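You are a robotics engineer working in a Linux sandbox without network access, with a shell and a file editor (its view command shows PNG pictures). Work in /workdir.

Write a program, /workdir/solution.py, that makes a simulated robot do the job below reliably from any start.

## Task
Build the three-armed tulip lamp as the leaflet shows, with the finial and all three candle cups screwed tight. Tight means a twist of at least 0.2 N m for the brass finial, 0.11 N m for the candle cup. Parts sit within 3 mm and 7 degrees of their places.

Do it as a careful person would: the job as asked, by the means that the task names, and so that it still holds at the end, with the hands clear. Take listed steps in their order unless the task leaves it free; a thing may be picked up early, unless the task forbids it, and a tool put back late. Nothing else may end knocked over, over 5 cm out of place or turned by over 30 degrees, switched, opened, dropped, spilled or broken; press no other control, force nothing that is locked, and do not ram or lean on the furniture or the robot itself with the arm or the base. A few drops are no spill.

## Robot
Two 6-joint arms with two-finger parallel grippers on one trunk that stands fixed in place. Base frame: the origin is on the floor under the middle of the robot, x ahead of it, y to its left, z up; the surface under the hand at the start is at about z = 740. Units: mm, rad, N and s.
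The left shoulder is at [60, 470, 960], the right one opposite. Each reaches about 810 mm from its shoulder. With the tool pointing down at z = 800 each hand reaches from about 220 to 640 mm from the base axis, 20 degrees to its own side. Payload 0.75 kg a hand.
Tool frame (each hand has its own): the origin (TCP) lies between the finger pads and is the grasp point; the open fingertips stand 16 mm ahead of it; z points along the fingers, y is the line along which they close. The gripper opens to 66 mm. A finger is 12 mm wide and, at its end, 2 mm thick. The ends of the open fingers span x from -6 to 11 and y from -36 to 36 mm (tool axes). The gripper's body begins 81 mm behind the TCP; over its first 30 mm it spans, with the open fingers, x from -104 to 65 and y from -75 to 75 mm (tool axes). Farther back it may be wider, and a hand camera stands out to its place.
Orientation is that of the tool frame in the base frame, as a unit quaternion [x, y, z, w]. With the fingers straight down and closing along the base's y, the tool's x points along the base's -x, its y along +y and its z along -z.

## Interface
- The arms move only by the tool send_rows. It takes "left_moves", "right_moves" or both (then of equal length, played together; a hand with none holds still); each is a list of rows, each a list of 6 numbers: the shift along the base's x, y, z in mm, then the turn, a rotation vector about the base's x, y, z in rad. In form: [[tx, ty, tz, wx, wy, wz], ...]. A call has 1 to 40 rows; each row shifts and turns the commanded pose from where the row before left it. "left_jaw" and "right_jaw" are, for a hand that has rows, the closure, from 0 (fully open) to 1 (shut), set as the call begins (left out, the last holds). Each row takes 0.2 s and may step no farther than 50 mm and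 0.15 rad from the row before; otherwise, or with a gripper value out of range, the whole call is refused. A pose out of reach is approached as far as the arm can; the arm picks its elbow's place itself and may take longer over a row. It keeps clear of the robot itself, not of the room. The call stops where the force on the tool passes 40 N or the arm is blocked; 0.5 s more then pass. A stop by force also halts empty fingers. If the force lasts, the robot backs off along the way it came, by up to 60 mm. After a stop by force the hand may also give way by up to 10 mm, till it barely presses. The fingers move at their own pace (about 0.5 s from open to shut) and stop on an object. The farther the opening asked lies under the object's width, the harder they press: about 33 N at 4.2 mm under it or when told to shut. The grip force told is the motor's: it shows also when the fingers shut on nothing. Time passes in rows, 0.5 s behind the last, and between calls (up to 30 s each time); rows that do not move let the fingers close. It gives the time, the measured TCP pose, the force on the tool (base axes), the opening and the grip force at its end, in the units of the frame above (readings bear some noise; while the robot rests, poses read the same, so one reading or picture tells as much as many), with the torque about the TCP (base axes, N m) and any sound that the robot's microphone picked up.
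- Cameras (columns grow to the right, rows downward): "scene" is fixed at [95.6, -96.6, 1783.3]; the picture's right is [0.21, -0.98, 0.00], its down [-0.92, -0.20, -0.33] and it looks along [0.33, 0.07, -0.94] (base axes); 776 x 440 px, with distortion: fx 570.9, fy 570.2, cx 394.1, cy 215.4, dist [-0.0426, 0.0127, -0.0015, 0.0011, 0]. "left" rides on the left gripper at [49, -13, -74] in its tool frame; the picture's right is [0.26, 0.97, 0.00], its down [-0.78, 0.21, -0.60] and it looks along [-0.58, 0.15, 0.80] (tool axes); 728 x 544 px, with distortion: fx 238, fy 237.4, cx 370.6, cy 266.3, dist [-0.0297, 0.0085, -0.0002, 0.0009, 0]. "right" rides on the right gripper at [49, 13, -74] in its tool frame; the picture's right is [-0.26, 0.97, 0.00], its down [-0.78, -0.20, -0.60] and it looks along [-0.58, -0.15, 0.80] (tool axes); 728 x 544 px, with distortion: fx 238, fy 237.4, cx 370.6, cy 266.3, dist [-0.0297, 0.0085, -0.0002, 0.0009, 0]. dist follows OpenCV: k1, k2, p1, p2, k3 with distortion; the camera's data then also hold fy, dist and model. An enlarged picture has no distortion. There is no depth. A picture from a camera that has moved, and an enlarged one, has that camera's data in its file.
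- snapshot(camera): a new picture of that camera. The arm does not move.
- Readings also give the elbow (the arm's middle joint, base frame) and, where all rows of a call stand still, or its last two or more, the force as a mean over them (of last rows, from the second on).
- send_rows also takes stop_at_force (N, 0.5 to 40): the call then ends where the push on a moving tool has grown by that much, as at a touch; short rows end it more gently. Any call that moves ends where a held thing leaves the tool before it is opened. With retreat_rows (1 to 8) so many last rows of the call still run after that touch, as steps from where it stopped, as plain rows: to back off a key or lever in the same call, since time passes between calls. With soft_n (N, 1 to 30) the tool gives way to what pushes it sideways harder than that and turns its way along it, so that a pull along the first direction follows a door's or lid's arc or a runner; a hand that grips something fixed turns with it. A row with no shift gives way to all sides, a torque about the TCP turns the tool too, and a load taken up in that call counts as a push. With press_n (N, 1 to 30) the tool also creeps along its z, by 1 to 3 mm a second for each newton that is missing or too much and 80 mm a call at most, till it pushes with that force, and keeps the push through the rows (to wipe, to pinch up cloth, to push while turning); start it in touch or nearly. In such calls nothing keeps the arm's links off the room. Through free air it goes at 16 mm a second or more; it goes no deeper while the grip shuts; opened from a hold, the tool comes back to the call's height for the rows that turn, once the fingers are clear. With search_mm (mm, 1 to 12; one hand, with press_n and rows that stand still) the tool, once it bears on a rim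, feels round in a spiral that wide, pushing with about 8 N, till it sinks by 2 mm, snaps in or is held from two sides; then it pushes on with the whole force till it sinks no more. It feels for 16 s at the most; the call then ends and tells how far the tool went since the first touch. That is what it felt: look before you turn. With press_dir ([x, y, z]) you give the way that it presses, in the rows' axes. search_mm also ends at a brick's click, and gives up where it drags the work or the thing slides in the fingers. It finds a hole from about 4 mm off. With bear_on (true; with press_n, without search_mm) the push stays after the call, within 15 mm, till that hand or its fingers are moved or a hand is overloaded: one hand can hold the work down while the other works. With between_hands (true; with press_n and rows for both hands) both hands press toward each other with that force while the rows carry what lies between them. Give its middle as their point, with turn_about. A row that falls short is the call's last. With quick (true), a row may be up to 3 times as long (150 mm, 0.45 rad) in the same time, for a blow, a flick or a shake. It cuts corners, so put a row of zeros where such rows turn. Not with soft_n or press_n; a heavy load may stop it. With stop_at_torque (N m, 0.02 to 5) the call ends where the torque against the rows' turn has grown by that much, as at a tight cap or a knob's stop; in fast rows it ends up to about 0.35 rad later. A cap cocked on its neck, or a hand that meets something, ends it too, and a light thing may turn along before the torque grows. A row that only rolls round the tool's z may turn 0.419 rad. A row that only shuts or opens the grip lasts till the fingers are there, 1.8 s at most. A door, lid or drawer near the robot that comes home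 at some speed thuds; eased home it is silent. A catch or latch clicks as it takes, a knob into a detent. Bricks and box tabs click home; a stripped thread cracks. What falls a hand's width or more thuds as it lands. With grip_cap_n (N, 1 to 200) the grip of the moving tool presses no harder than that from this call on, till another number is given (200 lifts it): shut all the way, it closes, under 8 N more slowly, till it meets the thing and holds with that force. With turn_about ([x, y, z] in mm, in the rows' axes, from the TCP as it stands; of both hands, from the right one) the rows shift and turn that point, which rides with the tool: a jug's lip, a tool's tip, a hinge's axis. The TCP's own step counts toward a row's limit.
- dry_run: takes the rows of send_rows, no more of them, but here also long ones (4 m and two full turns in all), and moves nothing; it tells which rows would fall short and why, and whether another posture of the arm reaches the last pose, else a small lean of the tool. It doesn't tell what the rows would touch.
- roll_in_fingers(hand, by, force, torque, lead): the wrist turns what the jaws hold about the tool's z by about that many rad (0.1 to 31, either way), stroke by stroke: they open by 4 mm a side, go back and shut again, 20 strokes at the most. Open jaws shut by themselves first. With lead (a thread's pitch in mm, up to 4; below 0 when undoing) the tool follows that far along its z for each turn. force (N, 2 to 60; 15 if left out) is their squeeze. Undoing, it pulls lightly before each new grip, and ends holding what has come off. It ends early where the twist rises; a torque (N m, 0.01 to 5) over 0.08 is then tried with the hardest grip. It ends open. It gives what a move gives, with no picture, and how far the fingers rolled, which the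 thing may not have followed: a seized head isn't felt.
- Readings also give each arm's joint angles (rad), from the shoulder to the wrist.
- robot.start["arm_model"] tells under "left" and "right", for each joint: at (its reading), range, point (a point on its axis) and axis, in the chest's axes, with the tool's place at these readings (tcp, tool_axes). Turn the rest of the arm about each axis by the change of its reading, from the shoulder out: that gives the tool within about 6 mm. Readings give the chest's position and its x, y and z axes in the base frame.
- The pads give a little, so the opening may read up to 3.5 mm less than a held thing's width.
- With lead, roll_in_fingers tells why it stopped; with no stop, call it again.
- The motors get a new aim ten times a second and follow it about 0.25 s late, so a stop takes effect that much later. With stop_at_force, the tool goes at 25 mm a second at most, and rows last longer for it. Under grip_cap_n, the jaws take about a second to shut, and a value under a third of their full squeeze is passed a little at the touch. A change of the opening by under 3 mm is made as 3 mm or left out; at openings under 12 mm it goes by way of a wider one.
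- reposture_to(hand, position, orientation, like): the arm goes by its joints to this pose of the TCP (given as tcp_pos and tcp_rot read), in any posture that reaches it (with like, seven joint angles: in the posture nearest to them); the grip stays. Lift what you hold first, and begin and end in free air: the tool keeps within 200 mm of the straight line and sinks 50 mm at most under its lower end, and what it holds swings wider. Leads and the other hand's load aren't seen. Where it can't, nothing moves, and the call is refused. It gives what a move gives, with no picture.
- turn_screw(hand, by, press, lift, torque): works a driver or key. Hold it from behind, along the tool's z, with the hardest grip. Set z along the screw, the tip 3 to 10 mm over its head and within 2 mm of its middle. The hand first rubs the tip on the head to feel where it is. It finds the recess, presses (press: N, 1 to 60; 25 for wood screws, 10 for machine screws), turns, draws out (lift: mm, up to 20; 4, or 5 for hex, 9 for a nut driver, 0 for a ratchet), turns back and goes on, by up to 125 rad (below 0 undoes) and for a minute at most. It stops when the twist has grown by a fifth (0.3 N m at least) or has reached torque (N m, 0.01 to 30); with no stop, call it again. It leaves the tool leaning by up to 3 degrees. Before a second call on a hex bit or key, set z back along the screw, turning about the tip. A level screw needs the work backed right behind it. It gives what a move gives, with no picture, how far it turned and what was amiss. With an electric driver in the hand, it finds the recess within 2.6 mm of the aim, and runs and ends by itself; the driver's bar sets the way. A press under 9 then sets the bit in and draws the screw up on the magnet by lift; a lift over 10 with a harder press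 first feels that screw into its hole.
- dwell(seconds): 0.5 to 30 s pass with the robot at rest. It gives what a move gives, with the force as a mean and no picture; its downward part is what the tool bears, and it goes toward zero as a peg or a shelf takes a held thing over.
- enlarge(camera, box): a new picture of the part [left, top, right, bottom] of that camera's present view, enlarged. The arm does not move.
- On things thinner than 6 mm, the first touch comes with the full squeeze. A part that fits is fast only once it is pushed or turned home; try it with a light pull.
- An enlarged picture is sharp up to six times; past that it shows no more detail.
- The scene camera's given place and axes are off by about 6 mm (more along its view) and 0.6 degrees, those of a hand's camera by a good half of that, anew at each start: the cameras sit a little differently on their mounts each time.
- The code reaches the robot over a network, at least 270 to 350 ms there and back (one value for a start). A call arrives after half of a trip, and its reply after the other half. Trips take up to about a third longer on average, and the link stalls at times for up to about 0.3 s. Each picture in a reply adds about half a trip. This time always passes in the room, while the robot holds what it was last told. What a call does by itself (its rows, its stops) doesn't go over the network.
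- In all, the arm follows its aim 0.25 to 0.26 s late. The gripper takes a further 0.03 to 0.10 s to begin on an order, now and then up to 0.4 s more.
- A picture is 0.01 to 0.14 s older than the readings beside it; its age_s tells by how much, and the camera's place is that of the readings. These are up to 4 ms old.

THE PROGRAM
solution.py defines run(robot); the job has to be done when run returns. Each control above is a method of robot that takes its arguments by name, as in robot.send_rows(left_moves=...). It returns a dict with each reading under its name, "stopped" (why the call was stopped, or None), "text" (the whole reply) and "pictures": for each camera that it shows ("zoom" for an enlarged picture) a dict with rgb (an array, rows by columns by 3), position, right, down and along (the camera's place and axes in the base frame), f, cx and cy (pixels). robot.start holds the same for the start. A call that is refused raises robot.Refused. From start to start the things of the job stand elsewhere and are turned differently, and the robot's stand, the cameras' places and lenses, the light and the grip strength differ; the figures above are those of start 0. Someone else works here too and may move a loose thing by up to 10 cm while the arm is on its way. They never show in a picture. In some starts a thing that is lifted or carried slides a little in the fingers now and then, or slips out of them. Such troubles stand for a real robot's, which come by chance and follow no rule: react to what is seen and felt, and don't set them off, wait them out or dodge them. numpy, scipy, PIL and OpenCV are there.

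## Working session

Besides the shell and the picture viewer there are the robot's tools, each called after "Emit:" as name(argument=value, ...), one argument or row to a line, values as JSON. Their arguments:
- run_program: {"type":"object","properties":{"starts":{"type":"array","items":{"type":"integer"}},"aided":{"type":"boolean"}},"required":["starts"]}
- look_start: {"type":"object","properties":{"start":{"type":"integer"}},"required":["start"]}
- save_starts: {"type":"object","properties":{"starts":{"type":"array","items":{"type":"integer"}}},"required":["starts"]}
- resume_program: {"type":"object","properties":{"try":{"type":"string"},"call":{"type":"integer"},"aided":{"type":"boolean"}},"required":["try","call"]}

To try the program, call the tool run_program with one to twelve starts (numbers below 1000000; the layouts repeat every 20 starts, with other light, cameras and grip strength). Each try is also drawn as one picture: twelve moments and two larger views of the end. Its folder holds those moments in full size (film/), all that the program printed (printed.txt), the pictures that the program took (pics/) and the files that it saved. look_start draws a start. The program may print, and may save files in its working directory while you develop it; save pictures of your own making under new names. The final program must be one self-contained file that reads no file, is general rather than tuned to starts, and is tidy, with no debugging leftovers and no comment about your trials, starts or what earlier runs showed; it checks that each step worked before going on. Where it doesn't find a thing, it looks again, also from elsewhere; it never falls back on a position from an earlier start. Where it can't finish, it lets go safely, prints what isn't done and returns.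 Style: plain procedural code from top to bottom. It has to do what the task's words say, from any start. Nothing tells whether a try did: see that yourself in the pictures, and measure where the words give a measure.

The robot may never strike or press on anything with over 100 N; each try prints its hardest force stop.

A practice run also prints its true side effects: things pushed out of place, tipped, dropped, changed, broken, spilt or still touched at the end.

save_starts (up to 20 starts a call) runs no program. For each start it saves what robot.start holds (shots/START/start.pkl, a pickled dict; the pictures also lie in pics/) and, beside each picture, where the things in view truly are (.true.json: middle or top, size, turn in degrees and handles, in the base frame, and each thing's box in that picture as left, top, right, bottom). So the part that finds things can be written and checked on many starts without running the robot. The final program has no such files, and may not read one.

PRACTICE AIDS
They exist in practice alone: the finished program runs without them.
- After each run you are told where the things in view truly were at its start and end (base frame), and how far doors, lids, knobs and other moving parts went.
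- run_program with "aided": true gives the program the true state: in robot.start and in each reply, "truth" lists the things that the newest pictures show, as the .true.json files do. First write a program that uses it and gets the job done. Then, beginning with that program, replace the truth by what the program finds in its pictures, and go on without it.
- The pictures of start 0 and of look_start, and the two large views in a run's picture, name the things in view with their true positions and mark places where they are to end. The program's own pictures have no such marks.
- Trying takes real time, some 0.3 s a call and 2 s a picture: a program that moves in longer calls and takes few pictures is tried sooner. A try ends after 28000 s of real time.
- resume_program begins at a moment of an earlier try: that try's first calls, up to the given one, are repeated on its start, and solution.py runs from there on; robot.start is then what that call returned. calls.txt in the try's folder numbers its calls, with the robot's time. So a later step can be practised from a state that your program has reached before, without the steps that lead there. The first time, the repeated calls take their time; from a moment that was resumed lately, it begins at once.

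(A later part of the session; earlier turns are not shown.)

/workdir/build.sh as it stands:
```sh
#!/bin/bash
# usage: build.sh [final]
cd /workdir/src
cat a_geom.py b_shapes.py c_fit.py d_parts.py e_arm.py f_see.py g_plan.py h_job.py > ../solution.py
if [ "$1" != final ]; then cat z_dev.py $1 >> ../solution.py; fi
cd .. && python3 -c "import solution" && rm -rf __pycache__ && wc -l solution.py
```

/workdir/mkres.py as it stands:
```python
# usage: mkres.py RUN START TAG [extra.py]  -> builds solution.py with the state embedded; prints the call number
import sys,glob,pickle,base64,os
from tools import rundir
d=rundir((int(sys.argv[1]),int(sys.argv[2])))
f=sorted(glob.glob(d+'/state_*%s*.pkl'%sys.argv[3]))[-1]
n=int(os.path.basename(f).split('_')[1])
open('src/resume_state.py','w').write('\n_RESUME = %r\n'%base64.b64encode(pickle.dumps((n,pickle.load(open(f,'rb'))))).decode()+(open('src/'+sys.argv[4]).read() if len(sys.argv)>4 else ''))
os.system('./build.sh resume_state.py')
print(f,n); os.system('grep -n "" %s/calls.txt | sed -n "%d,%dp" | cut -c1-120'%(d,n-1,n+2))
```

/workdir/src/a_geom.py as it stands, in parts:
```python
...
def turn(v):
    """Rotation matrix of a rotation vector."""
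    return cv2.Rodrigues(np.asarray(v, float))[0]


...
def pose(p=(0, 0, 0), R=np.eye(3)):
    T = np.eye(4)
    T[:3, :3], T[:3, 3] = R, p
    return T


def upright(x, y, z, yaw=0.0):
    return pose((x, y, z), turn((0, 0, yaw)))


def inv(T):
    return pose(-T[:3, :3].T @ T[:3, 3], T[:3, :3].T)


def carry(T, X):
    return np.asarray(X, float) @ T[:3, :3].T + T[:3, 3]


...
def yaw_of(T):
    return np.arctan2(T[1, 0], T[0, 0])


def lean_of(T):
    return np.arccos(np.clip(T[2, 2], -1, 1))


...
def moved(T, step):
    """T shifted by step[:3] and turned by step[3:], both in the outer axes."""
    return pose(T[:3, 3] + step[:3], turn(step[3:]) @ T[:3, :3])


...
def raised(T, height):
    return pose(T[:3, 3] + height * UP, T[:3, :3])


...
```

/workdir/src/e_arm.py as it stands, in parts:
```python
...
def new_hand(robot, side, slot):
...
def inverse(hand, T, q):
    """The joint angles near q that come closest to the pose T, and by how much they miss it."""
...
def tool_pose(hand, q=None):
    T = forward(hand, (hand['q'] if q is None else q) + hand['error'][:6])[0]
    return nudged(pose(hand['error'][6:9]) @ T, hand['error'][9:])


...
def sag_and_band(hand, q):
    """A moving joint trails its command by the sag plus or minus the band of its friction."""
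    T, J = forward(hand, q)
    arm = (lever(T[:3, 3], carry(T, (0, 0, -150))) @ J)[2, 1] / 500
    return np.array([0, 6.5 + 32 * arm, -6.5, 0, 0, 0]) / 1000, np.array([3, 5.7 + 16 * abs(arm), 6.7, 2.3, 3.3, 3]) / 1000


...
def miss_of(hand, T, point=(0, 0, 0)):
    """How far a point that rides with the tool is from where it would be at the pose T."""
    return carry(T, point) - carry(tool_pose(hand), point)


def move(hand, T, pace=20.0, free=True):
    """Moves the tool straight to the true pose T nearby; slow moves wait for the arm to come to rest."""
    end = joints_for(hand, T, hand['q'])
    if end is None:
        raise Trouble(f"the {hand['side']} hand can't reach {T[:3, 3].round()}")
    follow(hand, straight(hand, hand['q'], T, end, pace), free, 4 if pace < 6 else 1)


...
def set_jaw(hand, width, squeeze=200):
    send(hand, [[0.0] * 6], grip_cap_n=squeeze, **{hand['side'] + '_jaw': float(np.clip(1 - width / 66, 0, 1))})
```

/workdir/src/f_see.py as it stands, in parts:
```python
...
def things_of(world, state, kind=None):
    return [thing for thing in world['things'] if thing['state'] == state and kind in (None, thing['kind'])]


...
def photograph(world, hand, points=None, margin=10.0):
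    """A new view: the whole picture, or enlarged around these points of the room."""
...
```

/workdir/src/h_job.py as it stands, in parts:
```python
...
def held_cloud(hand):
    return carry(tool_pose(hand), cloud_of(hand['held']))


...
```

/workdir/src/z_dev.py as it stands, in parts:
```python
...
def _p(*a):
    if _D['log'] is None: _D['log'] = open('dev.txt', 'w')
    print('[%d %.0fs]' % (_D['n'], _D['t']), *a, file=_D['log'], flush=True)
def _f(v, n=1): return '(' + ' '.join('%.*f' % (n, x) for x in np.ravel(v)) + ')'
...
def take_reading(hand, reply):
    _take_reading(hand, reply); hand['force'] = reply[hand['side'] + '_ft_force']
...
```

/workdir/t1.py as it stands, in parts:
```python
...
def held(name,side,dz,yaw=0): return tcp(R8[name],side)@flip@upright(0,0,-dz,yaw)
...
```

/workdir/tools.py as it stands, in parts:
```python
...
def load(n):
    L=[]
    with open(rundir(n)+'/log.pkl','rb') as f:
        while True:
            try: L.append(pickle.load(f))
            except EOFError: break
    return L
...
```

```bash
cd /workdir && cat > t12.py <<'E'
from rp import *
st=pickle.load(open('shots/0/start.pkl','rb'))
class R: start=st
H={s:new_hand(R,s,None) for s in ('left','right')}
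L=[e for e in load((14,0)) if e[0]<=163]+load((15,0))
rec={'left':[],'right':[]}
for n,name,kw,r in L:
    if name=='roll_in_fingers': H['right']['bad']=True
    if name!='send_rows': continue
    for s,h in H.items():
        if s+'_moves' not in kw or h.get('bad'): continue
        q0=h['q'].copy(); qc0=inverse(h,h['command'],q0)[0]
        last=None
        for row in kw[s+'_moves']:
            h['command']=moved(h['command'],np.array(row))
        take_reading(h,r); qc=inverse(h,h['command'],h['q'])[0]
        sag,band=sag_and_band(h,h['q'])
        rec[s].append((n,h['q']-q0,qc-qc0,(qc-h['q']-sag),band,r[s+'_ft_force']))
for s,lo,hi in (('right',100,120),('right',183,195),('left',231,244),('left',264,288)):
    for n,dq,dc,lag,band,F in rec[s]:
        if lo<n<hi: print(n,'dq',' '.join('%6.1f'%x for x in dq*1000),'| lag',' '.join('%6.1f'%x for x in lag*1000),'| band %.1f'%(band[1]*1000))
    print()
E
python3 t12.py
```

```text
103 dq   -7.7  -70.1  122.3   -3.5  -62.5   -5.0 | lag    6.0  -15.2   20.5  -20.0  -16.8    5.0 | band 21.7
104 dq    0.5    2.4   19.0    3.5  -19.9   -6.1 | lag    9.9   28.3   14.9  -16.0  -13.7    8.6 | band 21.7
105 dq   -0.1    0.8    0.5   -0.7   -3.3    0.0 | lag    8.1   30.1   15.6  -21.8  -14.5   14.2 | band 21.7
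106 dq    0.5    4.6   10.6   -0.6  -15.2    0.2 | lag    7.5   32.0   14.1  -22.0  -14.2   16.4 | band 21.7
107 dq   -0.6    5.4   14.8    0.2  -20.3    0.8 | lag    8.1   33.4    9.3  -22.2  -10.7   15.8 | band 21.6
108 dq   -0.1    6.4    7.4   -0.1  -12.8   -0.1 | lag    8.1   34.6   10.4  -22.2  -13.9   16.1 | band 21.6
109 dq   -0.4    6.9    7.5    0.3  -17.4   -0.3 | lag    8.6   35.1   11.6  -22.6  -12.6   16.7 | band 21.6
110 dq    0.6   10.0    7.5   -0.2  -15.4    0.2 | lag   10.1   33.1   12.3  -22.5  -13.4   16.8 | band 21.7
111 dq   -0.5    7.1    9.4    0.2  -18.6   -0.4 | lag    8.4   34.3   10.0  -22.7  -10.4   17.3 | band 21.7
112 dq   -0.2    3.4   13.3   -0.4  -19.0   -0.1 | lag   10.7   39.3    3.8  -22.5   -6.9   17.8 | band 21.6
113 dq   -0.4   12.5   -1.0    1.0  -11.0   -0.4 | lag   11.0   35.5    0.0  -23.7  -11.2   18.4 | band 21.7
114 dq   -0.1    7.0   17.3   -0.8  -23.7   -0.1 | lag   11.3   37.4    0.6  -22.9   -3.0   18.9 | band 21.6
115 dq    0.3   13.4   -3.5   -0.6   -9.1    0.2 | lag   10.8   33.3   -1.7  -22.5   -8.7   18.8 | band 21.7
116 dq    0.7    5.8    8.3   -1.6  -16.2    0.5 | lag   10.2   37.6    5.8  -18.2   -7.0   18.6 | band 21.7
117 dq   -0.5   10.1    7.8    4.6  -16.1    1.3 | lag    8.7   37.2    2.9  -20.0   -5.5   17.6 | band 21.6
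118 dq   -0.0    8.1    0.1   -2.3  -11.2    0.3 | lag   10.7   39.3   -4.1  -23.4   -8.9   17.6 | band 21.7

185 dq  -15.8  -76.0  109.1    0.4  -44.9  -26.8 | lag    6.9  -21.3   28.2  -26.0  -26.6   12.3 | band 21.6
186 dq   -1.8    1.7   25.2   -3.3  -31.2    4.6 | lag    6.8   27.9   18.8  -23.0  -17.8   17.9 | band 21.6
187 dq   -1.7    7.1   -4.1    4.5    7.4    2.5 | lag    8.1   24.2   10.5  -21.2  -18.8   15.4 | band 21.6
188 dq    0.5   -2.6    5.4   -4.7  -10.8   -1.8 | lag   12.6  -18.8   23.1  -22.4  -23.6   11.3 | band 21.6
189 dq    1.2    3.6    5.3    4.6   -6.4    1.2 | lag   11.7   24.1   17.1  -20.7  -17.9    9.7 | band 21.6
190 dq   -1.0  -14.8  -26.5   -4.2   39.5   -0.9 | lag    8.4  -18.0    9.2  -21.8  -16.3    9.2 | band 21.6
191 dq    0.9    8.6    8.7    2.3  -15.5    1.2 | lag   11.8   26.1   23.7  -18.0  -27.5    7.9 | band 21.6
192 dq    0.3    5.0    5.9    0.9  -11.9   -0.0 | lag    9.2   24.2   26.3  -20.8  -27.8    7.1 | band 21.6
193 dq   -1.0    5.2    6.9   -0.7  -12.6   -1.6 | lag    8.3   23.3   27.7  -22.1  -27.8    9.1 | band 21.6
194 dq   -0.1    1.5   12.1   -0.1  -15.0   -0.1 | lag   10.4   26.7   23.4  -20.1  -25.5   12.0 | band 21.6

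232 dq   47.1   44.7  -55.8   -7.5   30.1   20.3 | lag   -1.0   13.3   30.1    9.4  -48.7   -8.7 | band 21.4
233 dq    0.1    8.3   -5.2    4.3   -8.4   -7.8 | lag   -0.6   12.3   31.6   14.3  -58.5  -11.9 | band 21.4
234 dq    2.5   -0.1   -1.0   -3.2  -11.7    5.0 | lag   -2.6  -29.4   40.5   11.6  -54.2   -8.1 | band 21.5
235 dq   -2.5   -6.7    7.9    6.6   -1.3   -5.6 | lag   -6.8  -24.5   35.7   11.7  -45.6   -9.3 | band 21.4
236 dq    1.6    1.0   -4.4   -3.4    4.8    3.7 | lag   -2.2   16.5   23.1    8.2  -44.2   -4.8 | band 21.4
237 dq   -3.1    0.5   -1.0    0.1    0.5   -0.2 | lag   -5.0   17.5   23.6    7.8  -41.4   -4.4 | band 21.4
238 dq    1.7    1.3    4.4    0.4   -0.6    3.7 | lag   -0.2   17.6   32.2    7.0  -38.2   -7.5 | band 21.4
239 dq    0.5   10.2    2.4   -0.6  -11.9   -5.2 | lag   -0.5   15.8   38.2    7.3  -49.6   -9.2 | band 21.5
240 dq    0.4    8.0    5.7   -0.4  -13.1    0.1 | lag   -3.4   15.8   40.7    9.7  -52.8   -4.5 | band 21.5
241 dq   -0.6    8.0   10.0    1.3  -19.1    0.4 | lag   -2.8   15.4   39.3    8.5  -49.9   -5.0 | band 21.5
242 dq    0.9    6.0   11.4   -4.7  -17.9    2.1 | lag   -3.6   17.7   35.5   11.2  -47.8   -7.1 | band 21.5
243 dq   -0.0    5.9    5.4    0.4  -11.2    0.9 | lag   -6.1   20.3   37.2   15.1  -52.2  -10.8 | band 21.5

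265 dq  -35.6  100.3 -211.2  -11.4  146.1    6.7 | lag    5.8   29.6   -0.8  -19.8  -11.7   11.0 | band 23.8
266 dq    3.8    8.3    9.1   -3.0  -20.7    4.2 | lag    9.5   27.8   12.5  -19.0  -16.5    7.6 | band 23.8
267 dq    0.5    0.8    3.6    1.5   -4.5   -0.1 | lag    3.3  -20.7   18.1  -15.9  -18.0   -0.4 | band 23.8
268 dq   -1.4   -2.0    5.6    1.0   -1.7   -3.7 | lag    3.7  -21.0   19.2  -21.4  -21.0    0.2 | band 23.8
269 dq   -0.8   -0.7    1.5   -0.6    0.6   -9.8 | lag    4.3    4.9   18.4  -21.6  -24.0    9.3 | band 23.8
270 dq    0.3    9.1   -1.7   -4.0    0.5    9.1 | lag    9.3   20.8   20.0  -18.1  -26.6   10.7 | band 23.8
271 dq   -0.4   -8.1  -35.6    2.4   35.4    1.7 | lag    7.4  -27.0   15.1  -15.5  -23.2   11.5 | band 23.8
272 dq    0.5   -5.5   18.0    1.2  -22.9    0.4 | lag    9.4  -21.2   34.2  -16.3  -32.9    4.6 | band 23.8
273 dq    1.2   -0.4    9.9   -1.3   -2.3    0.9 | lag    5.5   24.2   12.9  -19.4  -14.8    3.6 | band 23.8
274 dq   -0.2    0.8   -0.1    0.2    0.4   -0.1 | lag    3.1   26.6   12.7  -15.0  -17.9    2.2 | band 23.8
275 dq   -1.7    3.1    0.4    1.4   -9.2   -3.5 | lag    4.2   25.1   12.3  -16.2  -18.5    4.8 | band 23.8
276 dq    0.3    2.3    8.8   -1.5    7.7    1.4 | lag    9.5   24.6   20.3  -19.2  -18.8    9.7 | band 23.8
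277 dq    1.8    0.3    3.6    1.3  -10.4   -3.3 | lag    8.1    1.2   24.4  -16.2  -30.1    6.2 | band 23.8
278 dq   -1.6   -1.5   14.6   -0.5  -18.7    2.0 | lag    3.6    3.2   13.3  -20.1  -18.7   10.8 | band 23.8
279 dq   -1.2   -4.5  -44.0    0.5   50.1    3.3 | lag    7.5  -22.1    3.7  -21.5  -16.1   10.2 | band 23.8
280 dq    2.3    1.6   10.2   -5.3  -20.7   -0.3 | lag    7.7   26.6   23.0  -16.3  -24.3    3.1 | band 23.8
281 dq   -1.4    3.4    2.2    5.3   10.4   -0.1 | lag    3.4   23.7   20.2  -14.7  -23.0    2.3 | band 23.8
282 dq    0.0   -0.6    6.9    1.6  -15.4   -8.9 | lag    8.9  -22.3   21.6  -21.0  -26.5   10.1 | band 23.8
283 dq    0.1    0.1   17.4   -1.3  -23.7    5.5 | lag    9.1   27.5   15.8  -20.8  -18.4   13.2 | band 23.8
284 dq   -0.1    7.9    3.2    0.5   -8.0   -0.0 | lag    6.5   22.8   25.7  -20.9  -26.7    6.0 | band 23.8
285 dq    0.6    0.3   22.5   -0.8  -24.5   -0.3 | lag    8.6   26.1   15.4  -19.8  -18.1    5.1 | band 23.8
286 dq   -0.5    1.7    8.9    0.9  -11.9   -3.2 | lag    6.4   28.9   17.2  -16.2  -21.3    6.9 | band 23.8
287 dq   -0.3    2.5   13.8    0.3  -19.7    0.1 | lag    9.3   31.3   13.5  -18.3  -16.5    5.7 | band 23.8
```

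```bash
cd /workdir && cat > src/x1.py <<'E'
def roll(hand, angle, step=0.4, rest=1):
    count = int(abs(angle) / step) + 1
    row = np.r_[0, 0, 0, (hand['command'][:3, 2] * angle / count).round(4)]
    for _ in range(count):
        hand['command'] = moved(hand['command'], row)
    r = hand['robot'].send_rows(**{hand['side'] + '_moves': [row.tolist()] * count + [[0.0] * 6] * rest})
    take_reading(hand, r)
    T = tool_pose(hand)
    tq = np.array(r[hand['side'] + '_wrist_torque']) @ T[:3, 2]
    lag = (inverse(hand, hand['command'], hand['q'])[0] - hand['q'])[5]
    _p('roll %.2f q6 %.3f lag %.4f tq %.3f' % (angle, hand['q'][5], lag, tq), _f(T[:3, 3]), 'lean %.0f' % (1000 * (np.pi - lean_of(T))), 'w', hand['width'], r[hand['side'] + '_grip_force'], r[hand['side'] + '_ft_force'], [k for k in r if 'sound' in k or 'heard' in k])
    return tq
def _resumed(world):
    hand = world['hands']['right']; held = hand['held']; foot = things_of(world, 'built', 'foot')[0]
    now = tool_pose(hand) @ held['pose']
    seat = foot['pose'] @ pose((0, 0, 120)); seat = seat @ upright(0, 0, 0, yaw_of(inv(seat) @ now))
    T = seat @ inv(held['pose'])
    reached = -miss_of(hand, T)[2]
    for h in (7, 5, 3):
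        move(hand, raised(T, h), 4, free=False)
    set_jaw(hand, 0, 10)
    total = 0
    for k in range(14):
        a = 2.75 - hand['q'][5]
        for piece in range(2):
            tq = roll(hand, a / 2); total += a / 2
            if tq < -0.13 or tq > 0.13: break
        else:
            if k % 3 == 0: photograph(world, hand, held_cloud(hand), 25)
            set_jaw(hand, 33, 10)
            roll(hand, -2.7 - hand['q'][5])
            R = tool_pose(hand)[:3, :3]; P = T[:3, :3] @ turn((0, 0, yaw_of(inv(T) @ tool_pose(hand))))
            move(hand, pose(carry(seat, (0, 0, 34 + max(7.5 - total / 5.03, 0))), P), 5)
            set_jaw(hand, 0, 10)
            continue
        break
    _p('total', total)
    photograph(world, hand, held_cloud(hand), 25)
    set_jaw(hand, 33, 10)
    roll(hand, -1.5 - hand['q'][5])
    set_jaw(hand, 0, 200)
    for k in range(30):
        tq = roll(hand, 0.03 if k < 20 else 0.1, rest=2)
        if k % 10 == 9: photograph(world, hand, held_cloud(hand), 45)
    set_jaw(hand, 40, 10)
    move(hand, raised(tool_pose(hand), 60))
    photograph(world, hand)
E
python3 mkres.py 15 0 in_finial x1.py
```

```text
1616 solution.py
193:193 417.7 s send_rows
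194:194 419.8 s send_rows
195:195 505.9 s roll_in_fingers
196:196 506.2 s snapshot
/workdir/runs/015_start0/state_0194_in_finial.pkl 194
```

Emit:
resume_program(
  try="015_start0",
  call=194,
)

```text
start 0: the program ran to its end; ended at 628 s after 110 calls; force stops 0; side effects: none; picture: runs/016_start0/film.png
truly, at the start (base frame, mm): lamp foot middle [390.0, -103.0, 806.0], turned -58.0 degrees; turquoise bead middle [220.0, -253.0, 754.0], turned -97.0 degrees; lamp hub middle [286.0, -383.0, 756.0], turned -64.0 degrees; lamp arm middle [260.0, 165.0, 782.0], turned -90.0 degrees; drip pan middle [450.0, 63.0, 746.0], turned -98.0 degrees; short candle middle [530.0, 240.0, 780.0], turned -90.0 degrees; tulip shade middle [609.0, -256.0, 790.0], turned -112.0 degrees; lamp arm middle [315.0, 165.0, 782.0], turned -90.0 degrees; drip pan middle [434.0, 165.0, 746.0], turned -91.0 degrees; short candle middle [530.0, 180.0, 780.0], turned -90.0 degrees; tulip shade middle [484.0, -261.0, 790.0], turned -59.0 degrees; lamp arm middle [370.0, 165.0, 782.0], turned -90.0 degrees; drip pan middle [437.0, 309.0, 746.0], turned -114.0 degrees; short candle middle [530.0, 120.0, 780.0], turned -90.0 degrees; tulip shade middle [496.0, -455.0, 790.0], turned -88.0 degrees; brass finial middle [266.0, -463.0, 764.0], turned -77.0 degrees
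truly, at the end (base frame, mm): lamp foot middle [270.0, -2.0, 806.0], turned -114.0 degrees; turquoise bead middle [271.0, -2.0, 814.0], turned 87.0 degrees; lamp hub middle [273.0, 3.0, 844.0], turned -25.0 degrees; lamp arm middle [260.0, 165.0, 782.0], turned -90.0 degrees; drip pan middle [450.0, 63.0, 746.0], turned -98.0 degrees; short candle middle [530.0, 240.0, 780.0], turned -90.0 degrees; tulip shade middle [609.0, -256.0, 790.0], turned -112.0 degrees; lamp arm middle [315.0, 165.0, 782.0], turned -90.0 degrees; drip pan middle [434.0, 165.0, 746.0], turned -91.0 degrees; short candle middle [530.0, 180.0, 780.0], turned -90.0 degrees; tulip shade middle [484.0, -261.0, 790.0], turned -59.0 degrees; lamp arm middle [370.0, 165.0, 782.0], turned -90.0 degrees; drip pan middle [437.0, 309.0, 746.0], turned -114.0 degrees; short candle middle [530.0, 120.0, 780.0], turned -90.0 degrees; tulip shade middle [496.0, -455.0, 790.0], turned -88.0 degrees; brass finial middle [270.0, -2.0, 884.0], turned -63.0 degrees
missing {} t 626.9 calls 304 cpu 1
```

```bash
cd /workdir; sed -n '1,/left error/p' runs/016_start0/dev.txt | cut -c1-200
```

```text
[195 422s]   move r 1 touch (280.7 -29.0 904.8) miss (0.05 -0.42 -0.55)(-1 -0 -0) F (2 -0 4)
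[196 423s]   move r 1 touch (280.7 -29.0 902.8) miss (-0.37 -1.18 -0.49)(-2 1 -0) F (-0 2 3)
[197 425s]   move r 1 touch (280.7 -29.0 900.8) miss (-0.26 0.26 -0.83)(-3 1 -0) F (8 16 -0)
[199 429s] roll 1.65 q6 1.101 lag 0.0003 tq -0.038 (281.7 -29.6 901.6) lean 19 w 24.1 10.6 [2.4, 4.6, -7.6] []
[200 431s] roll 1.65 q6 2.752 lag 0.0012 tq -0.029 (281.2 -30.6 902.3) lean 11 w 24.2 10.9 [-4.6, -7.5, -12.7] []
[203 437s] roll -5.45 q6 -2.697 lag -0.0014 tq 0.067 (281.1 -29.2 904.7) lean 17 w 33.1 0.1 [-2.3, -3.5, -6.0] []
[204 439s]   move r 2 free (280.8 -29.2 900.9) miss (0.64 -0.67 -1.60)(-3 -6 3) F (1 3 4)
[206 443s] roll 2.72 q6 0.019 lag 0.0078 tq -0.056 (281.9 -28.6 898.1) lean 17 w 24.3 8.2 [3.5, 5.2, 6.4] []
[207 445s] roll 2.72 q6 2.747 lag 0.0025 tq -0.048 (281.2 -30.9 897.7) lean 8 w 24.3 8.6 [1.2, 0.5, 6.0] []
[209 450s] roll -5.45 q6 -2.693 lag -0.0050 tq 0.028 (279.4 -30.4 897.0) lean 11 w 33.3 0.0 [-7.0, -12.6, -1.4] []
[210 452s]   move r 1 free (280.8 -29.2 899.8) miss (-0.25 0.37 -0.59)(4 -3 -1) F (9 17 -1)
[212 457s] roll 2.72 q6 0.026 lag 0.0048 tq -0.029 (281.1 -29.7 900.2) lean 15 w 24.2 8.1 [5.0, 7.2, -1.0] []
[213 459s] roll 2.72 q6 2.745 lag 0.0070 tq -0.041 (281.1 -30.0 900.3) lean 13 w 24.2 8.4 [2.4, 2.7, -2.2] []
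[215 464s] roll -5.45 q6 -2.691 lag -0.0044 tq -0.001 (281.0 -29.1 902.5) lean 16 w 33.1 0.1 [2.9, 6.7, -2.6] []
[216 466s]   move r 2 free (280.8 -29.2 898.7) miss (-0.06 -0.82 -0.03)(-0 -1 0) F (1 3 5)
[218 470s] roll 2.72 q6 0.019 lag 0.0088 tq -0.050 (280.9 -30.1 896.1) lean 13 w 24.4 8.2 [-2.2, -4.6, 4.8] []
[219 473s] roll 2.72 q6 2.745 lag 0.0055 tq -0.037 (281.5 -29.2 895.8) lean 12 w 24.4 8.3 [0.6, 1.7, 5.0] []
[222 478s] roll -5.45 q6 -2.696 lag -0.0042 tq 0.001 (280.9 -31.0 894.3) lean 7 w 33.4 0.1 [-4.1, -9.1, 0.6] []
[223 480s]   move r 2 free (280.8 -29.2 897.6) miss (0.07 1.42 2.93)(12 -6 0) F (2 4 -6)
[225 485s] roll 2.72 q6 0.024 lag 0.0079 tq -0.091 (281.0 -30.1 897.1) lean 8 w 24.4 8.7 [-1.8, -4.8, -3.9] []
[226 487s] roll 2.72 q6 2.738 lag 0.0164 tq -0.098 (281.3 -29.5 897.4) lean 14 w 24.2 8.7 [6.7, 13.9, 0.8] []
[228 492s] roll -5.45 q6 -2.691 lag -0.0019 tq 0.039 (280.6 -29.0 898.9) lean 14 w 33.1 0.0 [3.6, 5.6, -4.0] []
[229 494s]   move r 1 free (280.8 -29.2 896.6) miss (-0.25 -0.50 0.98)(3 -1 -2) F (-2 -3 4)
[231 498s] roll 2.72 q6 0.021 lag 0.0040 tq -0.089 (280.6 -30.6 894.1) lean 7 w 24.3 9.1 [-3.1, -7.3, 4.1] []
[232 501s] roll 2.72 q6 2.737 lag 0.0105 tq -0.068 (281.6 -28.7 893.5) lean 12 w 24.3 9.6 [3.2, 6.4, 7.3] []
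[234 506s] roll -5.44 q6 -2.690 lag -0.0045 tq 0.028 (282.0 -29.6 890.2) lean 7 w 33.3 0.0 [-0.6, -2.5, 0.1] []
[235 508s]   move r 2 free (280.8 -29.2 895.5) miss (0.79 0.28 0.24)(1 -2 -1) F (5 8 -5)
[237 512s] roll 2.72 q6 0.026 lag 0.0071 tq -0.072 (280.6 -30.8 900.4) lean 10 w 24.4 8.5 [-3.4, -8.1, -9.9] []
[238 514s] roll 2.72 q6 2.740 lag 0.0119 tq -0.087 (281.4 -29.3 900.2) lean 21 w 24.1 9.9 [8.4, 13.1, -3.3] []
[241 520s] roll -5.45 q6 -2.690 lag -0.0067 tq 0.011 (279.0 -28.6 900.1) lean 22 w 33.1 0.0 [8.7, 15.6, -0.3] []
[242 522s]   move r 2 free (280.8 -29.2 894.4) miss (-0.17 -0.00 -0.39)(1 1 -2) F (-6 -12 1)
[244 526s] roll 2.72 q6 0.021 lag 0.0063 tq -0.099 (281.4 -29.2 894.0) lean 4 w 24.3 8.4 [-4.7, -8.3, -0.1] []
[245 528s] roll 2.72 q6 2.731 lag 0.0197 tq -0.112 (273.3 -25.3 891.3) lean 23 w 24.4 9.8 [-0.6, 8.5, 7.6] []
[247 533s] roll -5.44 q6 -2.690 lag -0.0048 tq 0.033 (276.1 -22.2 893.1) lean 31 w 34.3 3.0 [1.0, 11.9, 3.7] []
[248 536s]   move r 3 free (280.8 -29.2 894.1) miss (5.72 -5.12 -1.07)(-14 -4 -10) F (2 15 -6)
[250 540s] REPLY send_rows stopped in row 7 (right hand): the held thing left the tool; the commanded pose is now the measured one {'stopped in row 7 (right hand)': 'the held thing left the tool; the 
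[250 540s] roll 2.72 q6 -0.148 lag 0.1711 tq -0.005 (284.9 -25.9 905.7) lean 46 w 4.9 0.1 [0.3, -0.4, -1.9] []
[251 543s] roll 2.72 q6 2.560 lag 0.1870 tq -0.064 (291.5 -27.2 908.4) lean 50 w 0.0 14.3 [5.4, 1.9, 0.8] []
[253 548s] roll -5.26 q6 -2.680 lag 0.1650 tq 0.071 (284.7 -27.4 911.2) lean 43 w 33.3 1.4 [-4.9, -10.9, 0.6] []
[254 551s]   move r 5 free (280.8 -29.2 894.1) miss (-7.26 -1.11 1.28)(1 7 -163) F (2 2 6)
[256 555s] REPLY send_rows stopped in row 6 (right hand): the held thing left the tool; the commanded pose is now the measured one {'stopped in row 6 (right hand)': 'the held thing left the tool; the 
[256 555s] roll 2.80 q6 -0.668 lag 0.6967 tq -0.077 (281.1 -19.9 892.8) lean 41 w 0.0 6.9 [-1.9, -2.5, -2.1] []
[257 558s] roll 2.80 q6 2.135 lag 0.6892 tq -0.074 (276.6 -17.1 899.0) lean 19 w 0.0 6.1 [-8.6, -12.2, -0.7] []
[260 563s] roll -4.84 q6 -2.709 lag 0.6907 tq 0.194 (283.5 -25.8 894.8) lean 38 w 33.7 2.3 [-9.9, -21.3, -2.0] []
[261 565s] REPLY send_rows None {'right hand out of reach, approached as far as the arm can': 'row 3 (row 3: joint 6 at its end (1 is at the shoulder); short by 2.0 mm and 0.07 rad)'}
[261 565s]   move r 5 free (280.8 -29.2 894.1) miss (-8.09 -4.36 -10.50)(31 -29 -337) F (-6 -22 -3)
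[263 570s] roll 2.90 q6 -0.166 lag 0.0983 tq -0.119 (291.7 -21.3 895.5) lean 32 w 24.2 9.6 [12.5, 11.0, 0.1] []
[264 572s] roll 2.90 q6 2.738 lag 0.0952 tq -0.171 (276.2 -17.7 905.6) lean 34 w 23.8 8.1 [-10.5, -18.9, -1.2] []
[264 572s] total 58.261555988538916
[267 577s] roll -4.25 q6 -1.510 lag 0.0981 tq 0.012 (279.1 -18.7 897.6) lean 53 w 32.8 0.0 [-4.6, -7.4, -4.3] []
[269 580s] roll 0.03 q6 -1.492 lag 0.1105 tq -0.059 (277.9 -18.8 898.1) lean 53 w 23.7 32.7 [-6.1, -8.0, -0.4] []
[270 581s] roll 0.03 q6 -1.472 lag 0.1200 tq -0.161 (277.3 -18.3 897.9) lean 57 w 23.7 32.8 [-1.1, -1.4, 0.2] []
[271 583s] roll 0.03 q6 -1.447 lag 0.1256 tq -0.270 (277.3 -18.4 897.8) lean 57 w 23.7 33.0 [-0.1, 2.9, 0.4] []
[272 584s] roll 0.03 q6 -1.415 lag 0.1236 tq -0.266 (277.2 -18.6 898.0) lean 57 w 23.7 33.4 [0.9, 4.4, -0.3] []
[273 586s] roll 0.03 q6 -1.389 lag 0.1275 tq -0.235 (277.4 -18.6 897.9) lean 54 w 23.7 33.1 [5.1, 11.7, 5.4] []
[274 587s] roll 0.03 q6 -1.358 lag 0.1267 tq -0.282 (277.3 -18.6 898.0) lean 56 w 23.7 33.0 [-5.5, -9.6, 0.7] []
[275 589s] roll 0.03 q6 -1.326 lag 0.1244 tq -0.315 (277.5 -18.8 898.0) lean 52 w 23.7 33.1 [7.6, 11.7, 5.5] []
[276 590s] roll 0.03 q6 -1.302 lag 0.1308 tq -0.340 (277.3 -18.5 898.1) lean 53 w 23.7 33.3 [4.9, 9.5, 3.9] []
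[277 591s] roll 0.03 q6 -1.271 lag 0.1295 tq -0.284 (277.4 -18.7 898.0) lean 53 w 23.7 32.9 [1.2, 2.9, 0.3] []
[278 593s] roll 0.03 q6 -1.236 lag 0.1244 tq -0.321 (277.3 -18.8 897.8) lean 50 w 23.5 32.7 [3.0, 6.6, 0.5] []
[280 595s] roll 0.03 q6 -1.201 lag 0.1193 tq -0.206 (277.4 -19.0 897.8) lean 51 w 23.4 32.9 [3.5, 7.0, 1.7] []
[281 596s] roll 0.03 q6 -1.173 lag 0.1220 tq -0.185 (277.5 -19.2 897.8) lean 52 w 23.3 33.0 [5.7, 11.9, 5.2] []
[282 598s] roll 0.03 q6 -1.142 lag 0.1204 tq -0.209 (277.2 -19.2 897.7) lean 52 w 23.1 33.1 [-0.2, 0.5, -0.8] []
[283 599s] roll 0.03 q6 -1.109 lag 0.1171 tq -0.154 (277.1 -19.1 898.0) lean 50 w 23.1 32.6 [-1.4, -1.8, -0.1] []
[284 601s] roll 0.03 q6 -1.087 lag 0.1255 tq -0.232 (277.2 -19.4 897.8) lean 50 w 23.1 32.6 [5.5, 11.0, 5.5] []
[285 602s] roll 0.03 q6 -1.051 lag 0.1194 tq -0.217 (277.2 -19.3 897.9) lean 50 w 23.1 33.6 [-9.4, -17.9, -5.1] []
[286 604s] roll 0.03 q6 -1.030 lag 0.1286 tq -0.295 (277.4 -19.3 897.9) lean 49 w 23.1 32.5 [4.0, 9.8, 5.5] []
[287 605s] roll 0.03 q6 -0.981 lag 0.1096 tq -0.080 (277.2 -19.2 898.0) lean 46 w 23.0 32.9 [1.7, 4.9, 2.4] []
[288 606s] roll 0.03 q6 -0.951 lag 0.1100 tq -0.114 (277.1 -19.5 898.0) lean 48 w 22.8 32.8 [4.7, 9.4, 5.7] []
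[289 608s] roll 0.03 q6 -0.923 lag 0.1113 tq -0.169 (277.1 -19.6 898.0) lean 47 w 22.6 32.9 [1.4, 3.7, 4.4] []
[291 610s] roll 0.10 q6 -0.824 lag 0.1126 tq -0.120 (275.5 -18.1 898.2) lean 47 w 22.2 33.1 [-2.3, -0.7, 0.3] []
[292 611s] roll 0.10 q6 -0.715 lag 0.1040 tq -0.113 (275.2 -18.5 898.4) lean 44 w 21.2 33.1 [2.3, 8.7, 4.1] []
[293 613s] roll 0.10 q6 -0.611 lag 0.0996 tq -0.058 (275.1 -18.4 899.3) lean 44 w 19.6 32.4 [0.8, 6.9, 3.5] []
[294 614s] REPLY send_rows stopped in row 3 (right hand): the held thing left the tool; the commanded pose is now the measured one {'stopped in row 3 (right hand)': 'the held thing left the tool; the 
[294 614s] roll 0.10 q6 -0.510 lag 0.0982 tq -0.070 (277.8 -19.8 900.7) lean 37 w 0.0 25.8 [0.3, 0.2, 1.7] []
[295 616s] roll 0.10 q6 -0.417 lag 0.1058 tq -0.049 (277.2 -22.1 900.2) lean 30 w 0.0 25.8 [-5.3, -10.2, -3.2] []
[296 617s] roll 0.10 q6 -0.315 lag 0.1033 tq -0.154 (276.5 -22.3 900.2) lean 30 w 0.0 25.6 [4.5, 6.7, 5.6] []
[297 618s] roll 0.10 q6 -0.221 lag 0.1097 tq -0.137 (276.2 -22.2 900.4) lean 30 w 0.0 25.5 [1.6, 2.2, 4.5] []
[298 620s] roll 0.10 q6 -0.119 lag 0.1075 tq -0.154 (275.6 -22.1 900.7) lean 31 w 0.0 26.3 [1.8, 3.6, 5.2] []
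[299 622s] roll 0.10 q6 -0.017 lag 0.1049 tq -0.130 (274.7 -22.0 900.9) lean 30 w 0.0 25.7 [-0.5, -0.1, 5.9] []
[300 623s] roll 0.10 q6 0.089 lag 0.0994 tq -0.067 (274.7 -21.0 901.3) lean 28 w 0.0 25.7 [0.5, 1.9, 5.6] []
[303 627s]   move r 5 free (281.2 -23.9 963.1) miss (8.55 -2.71 12.00)(-18 15 -103) F (2 0 -8)
[304 627s] left error (3 -2 7 -30 -17 -35) (-3.1 -9.0 1.1) (0.35 0.54 -0.08)(0 -1 0) friction (0.99 1.09 1.26 1.08 1.14 0.74) mount (4.70 -0.24 -2.91)(-1 3 -2)
```

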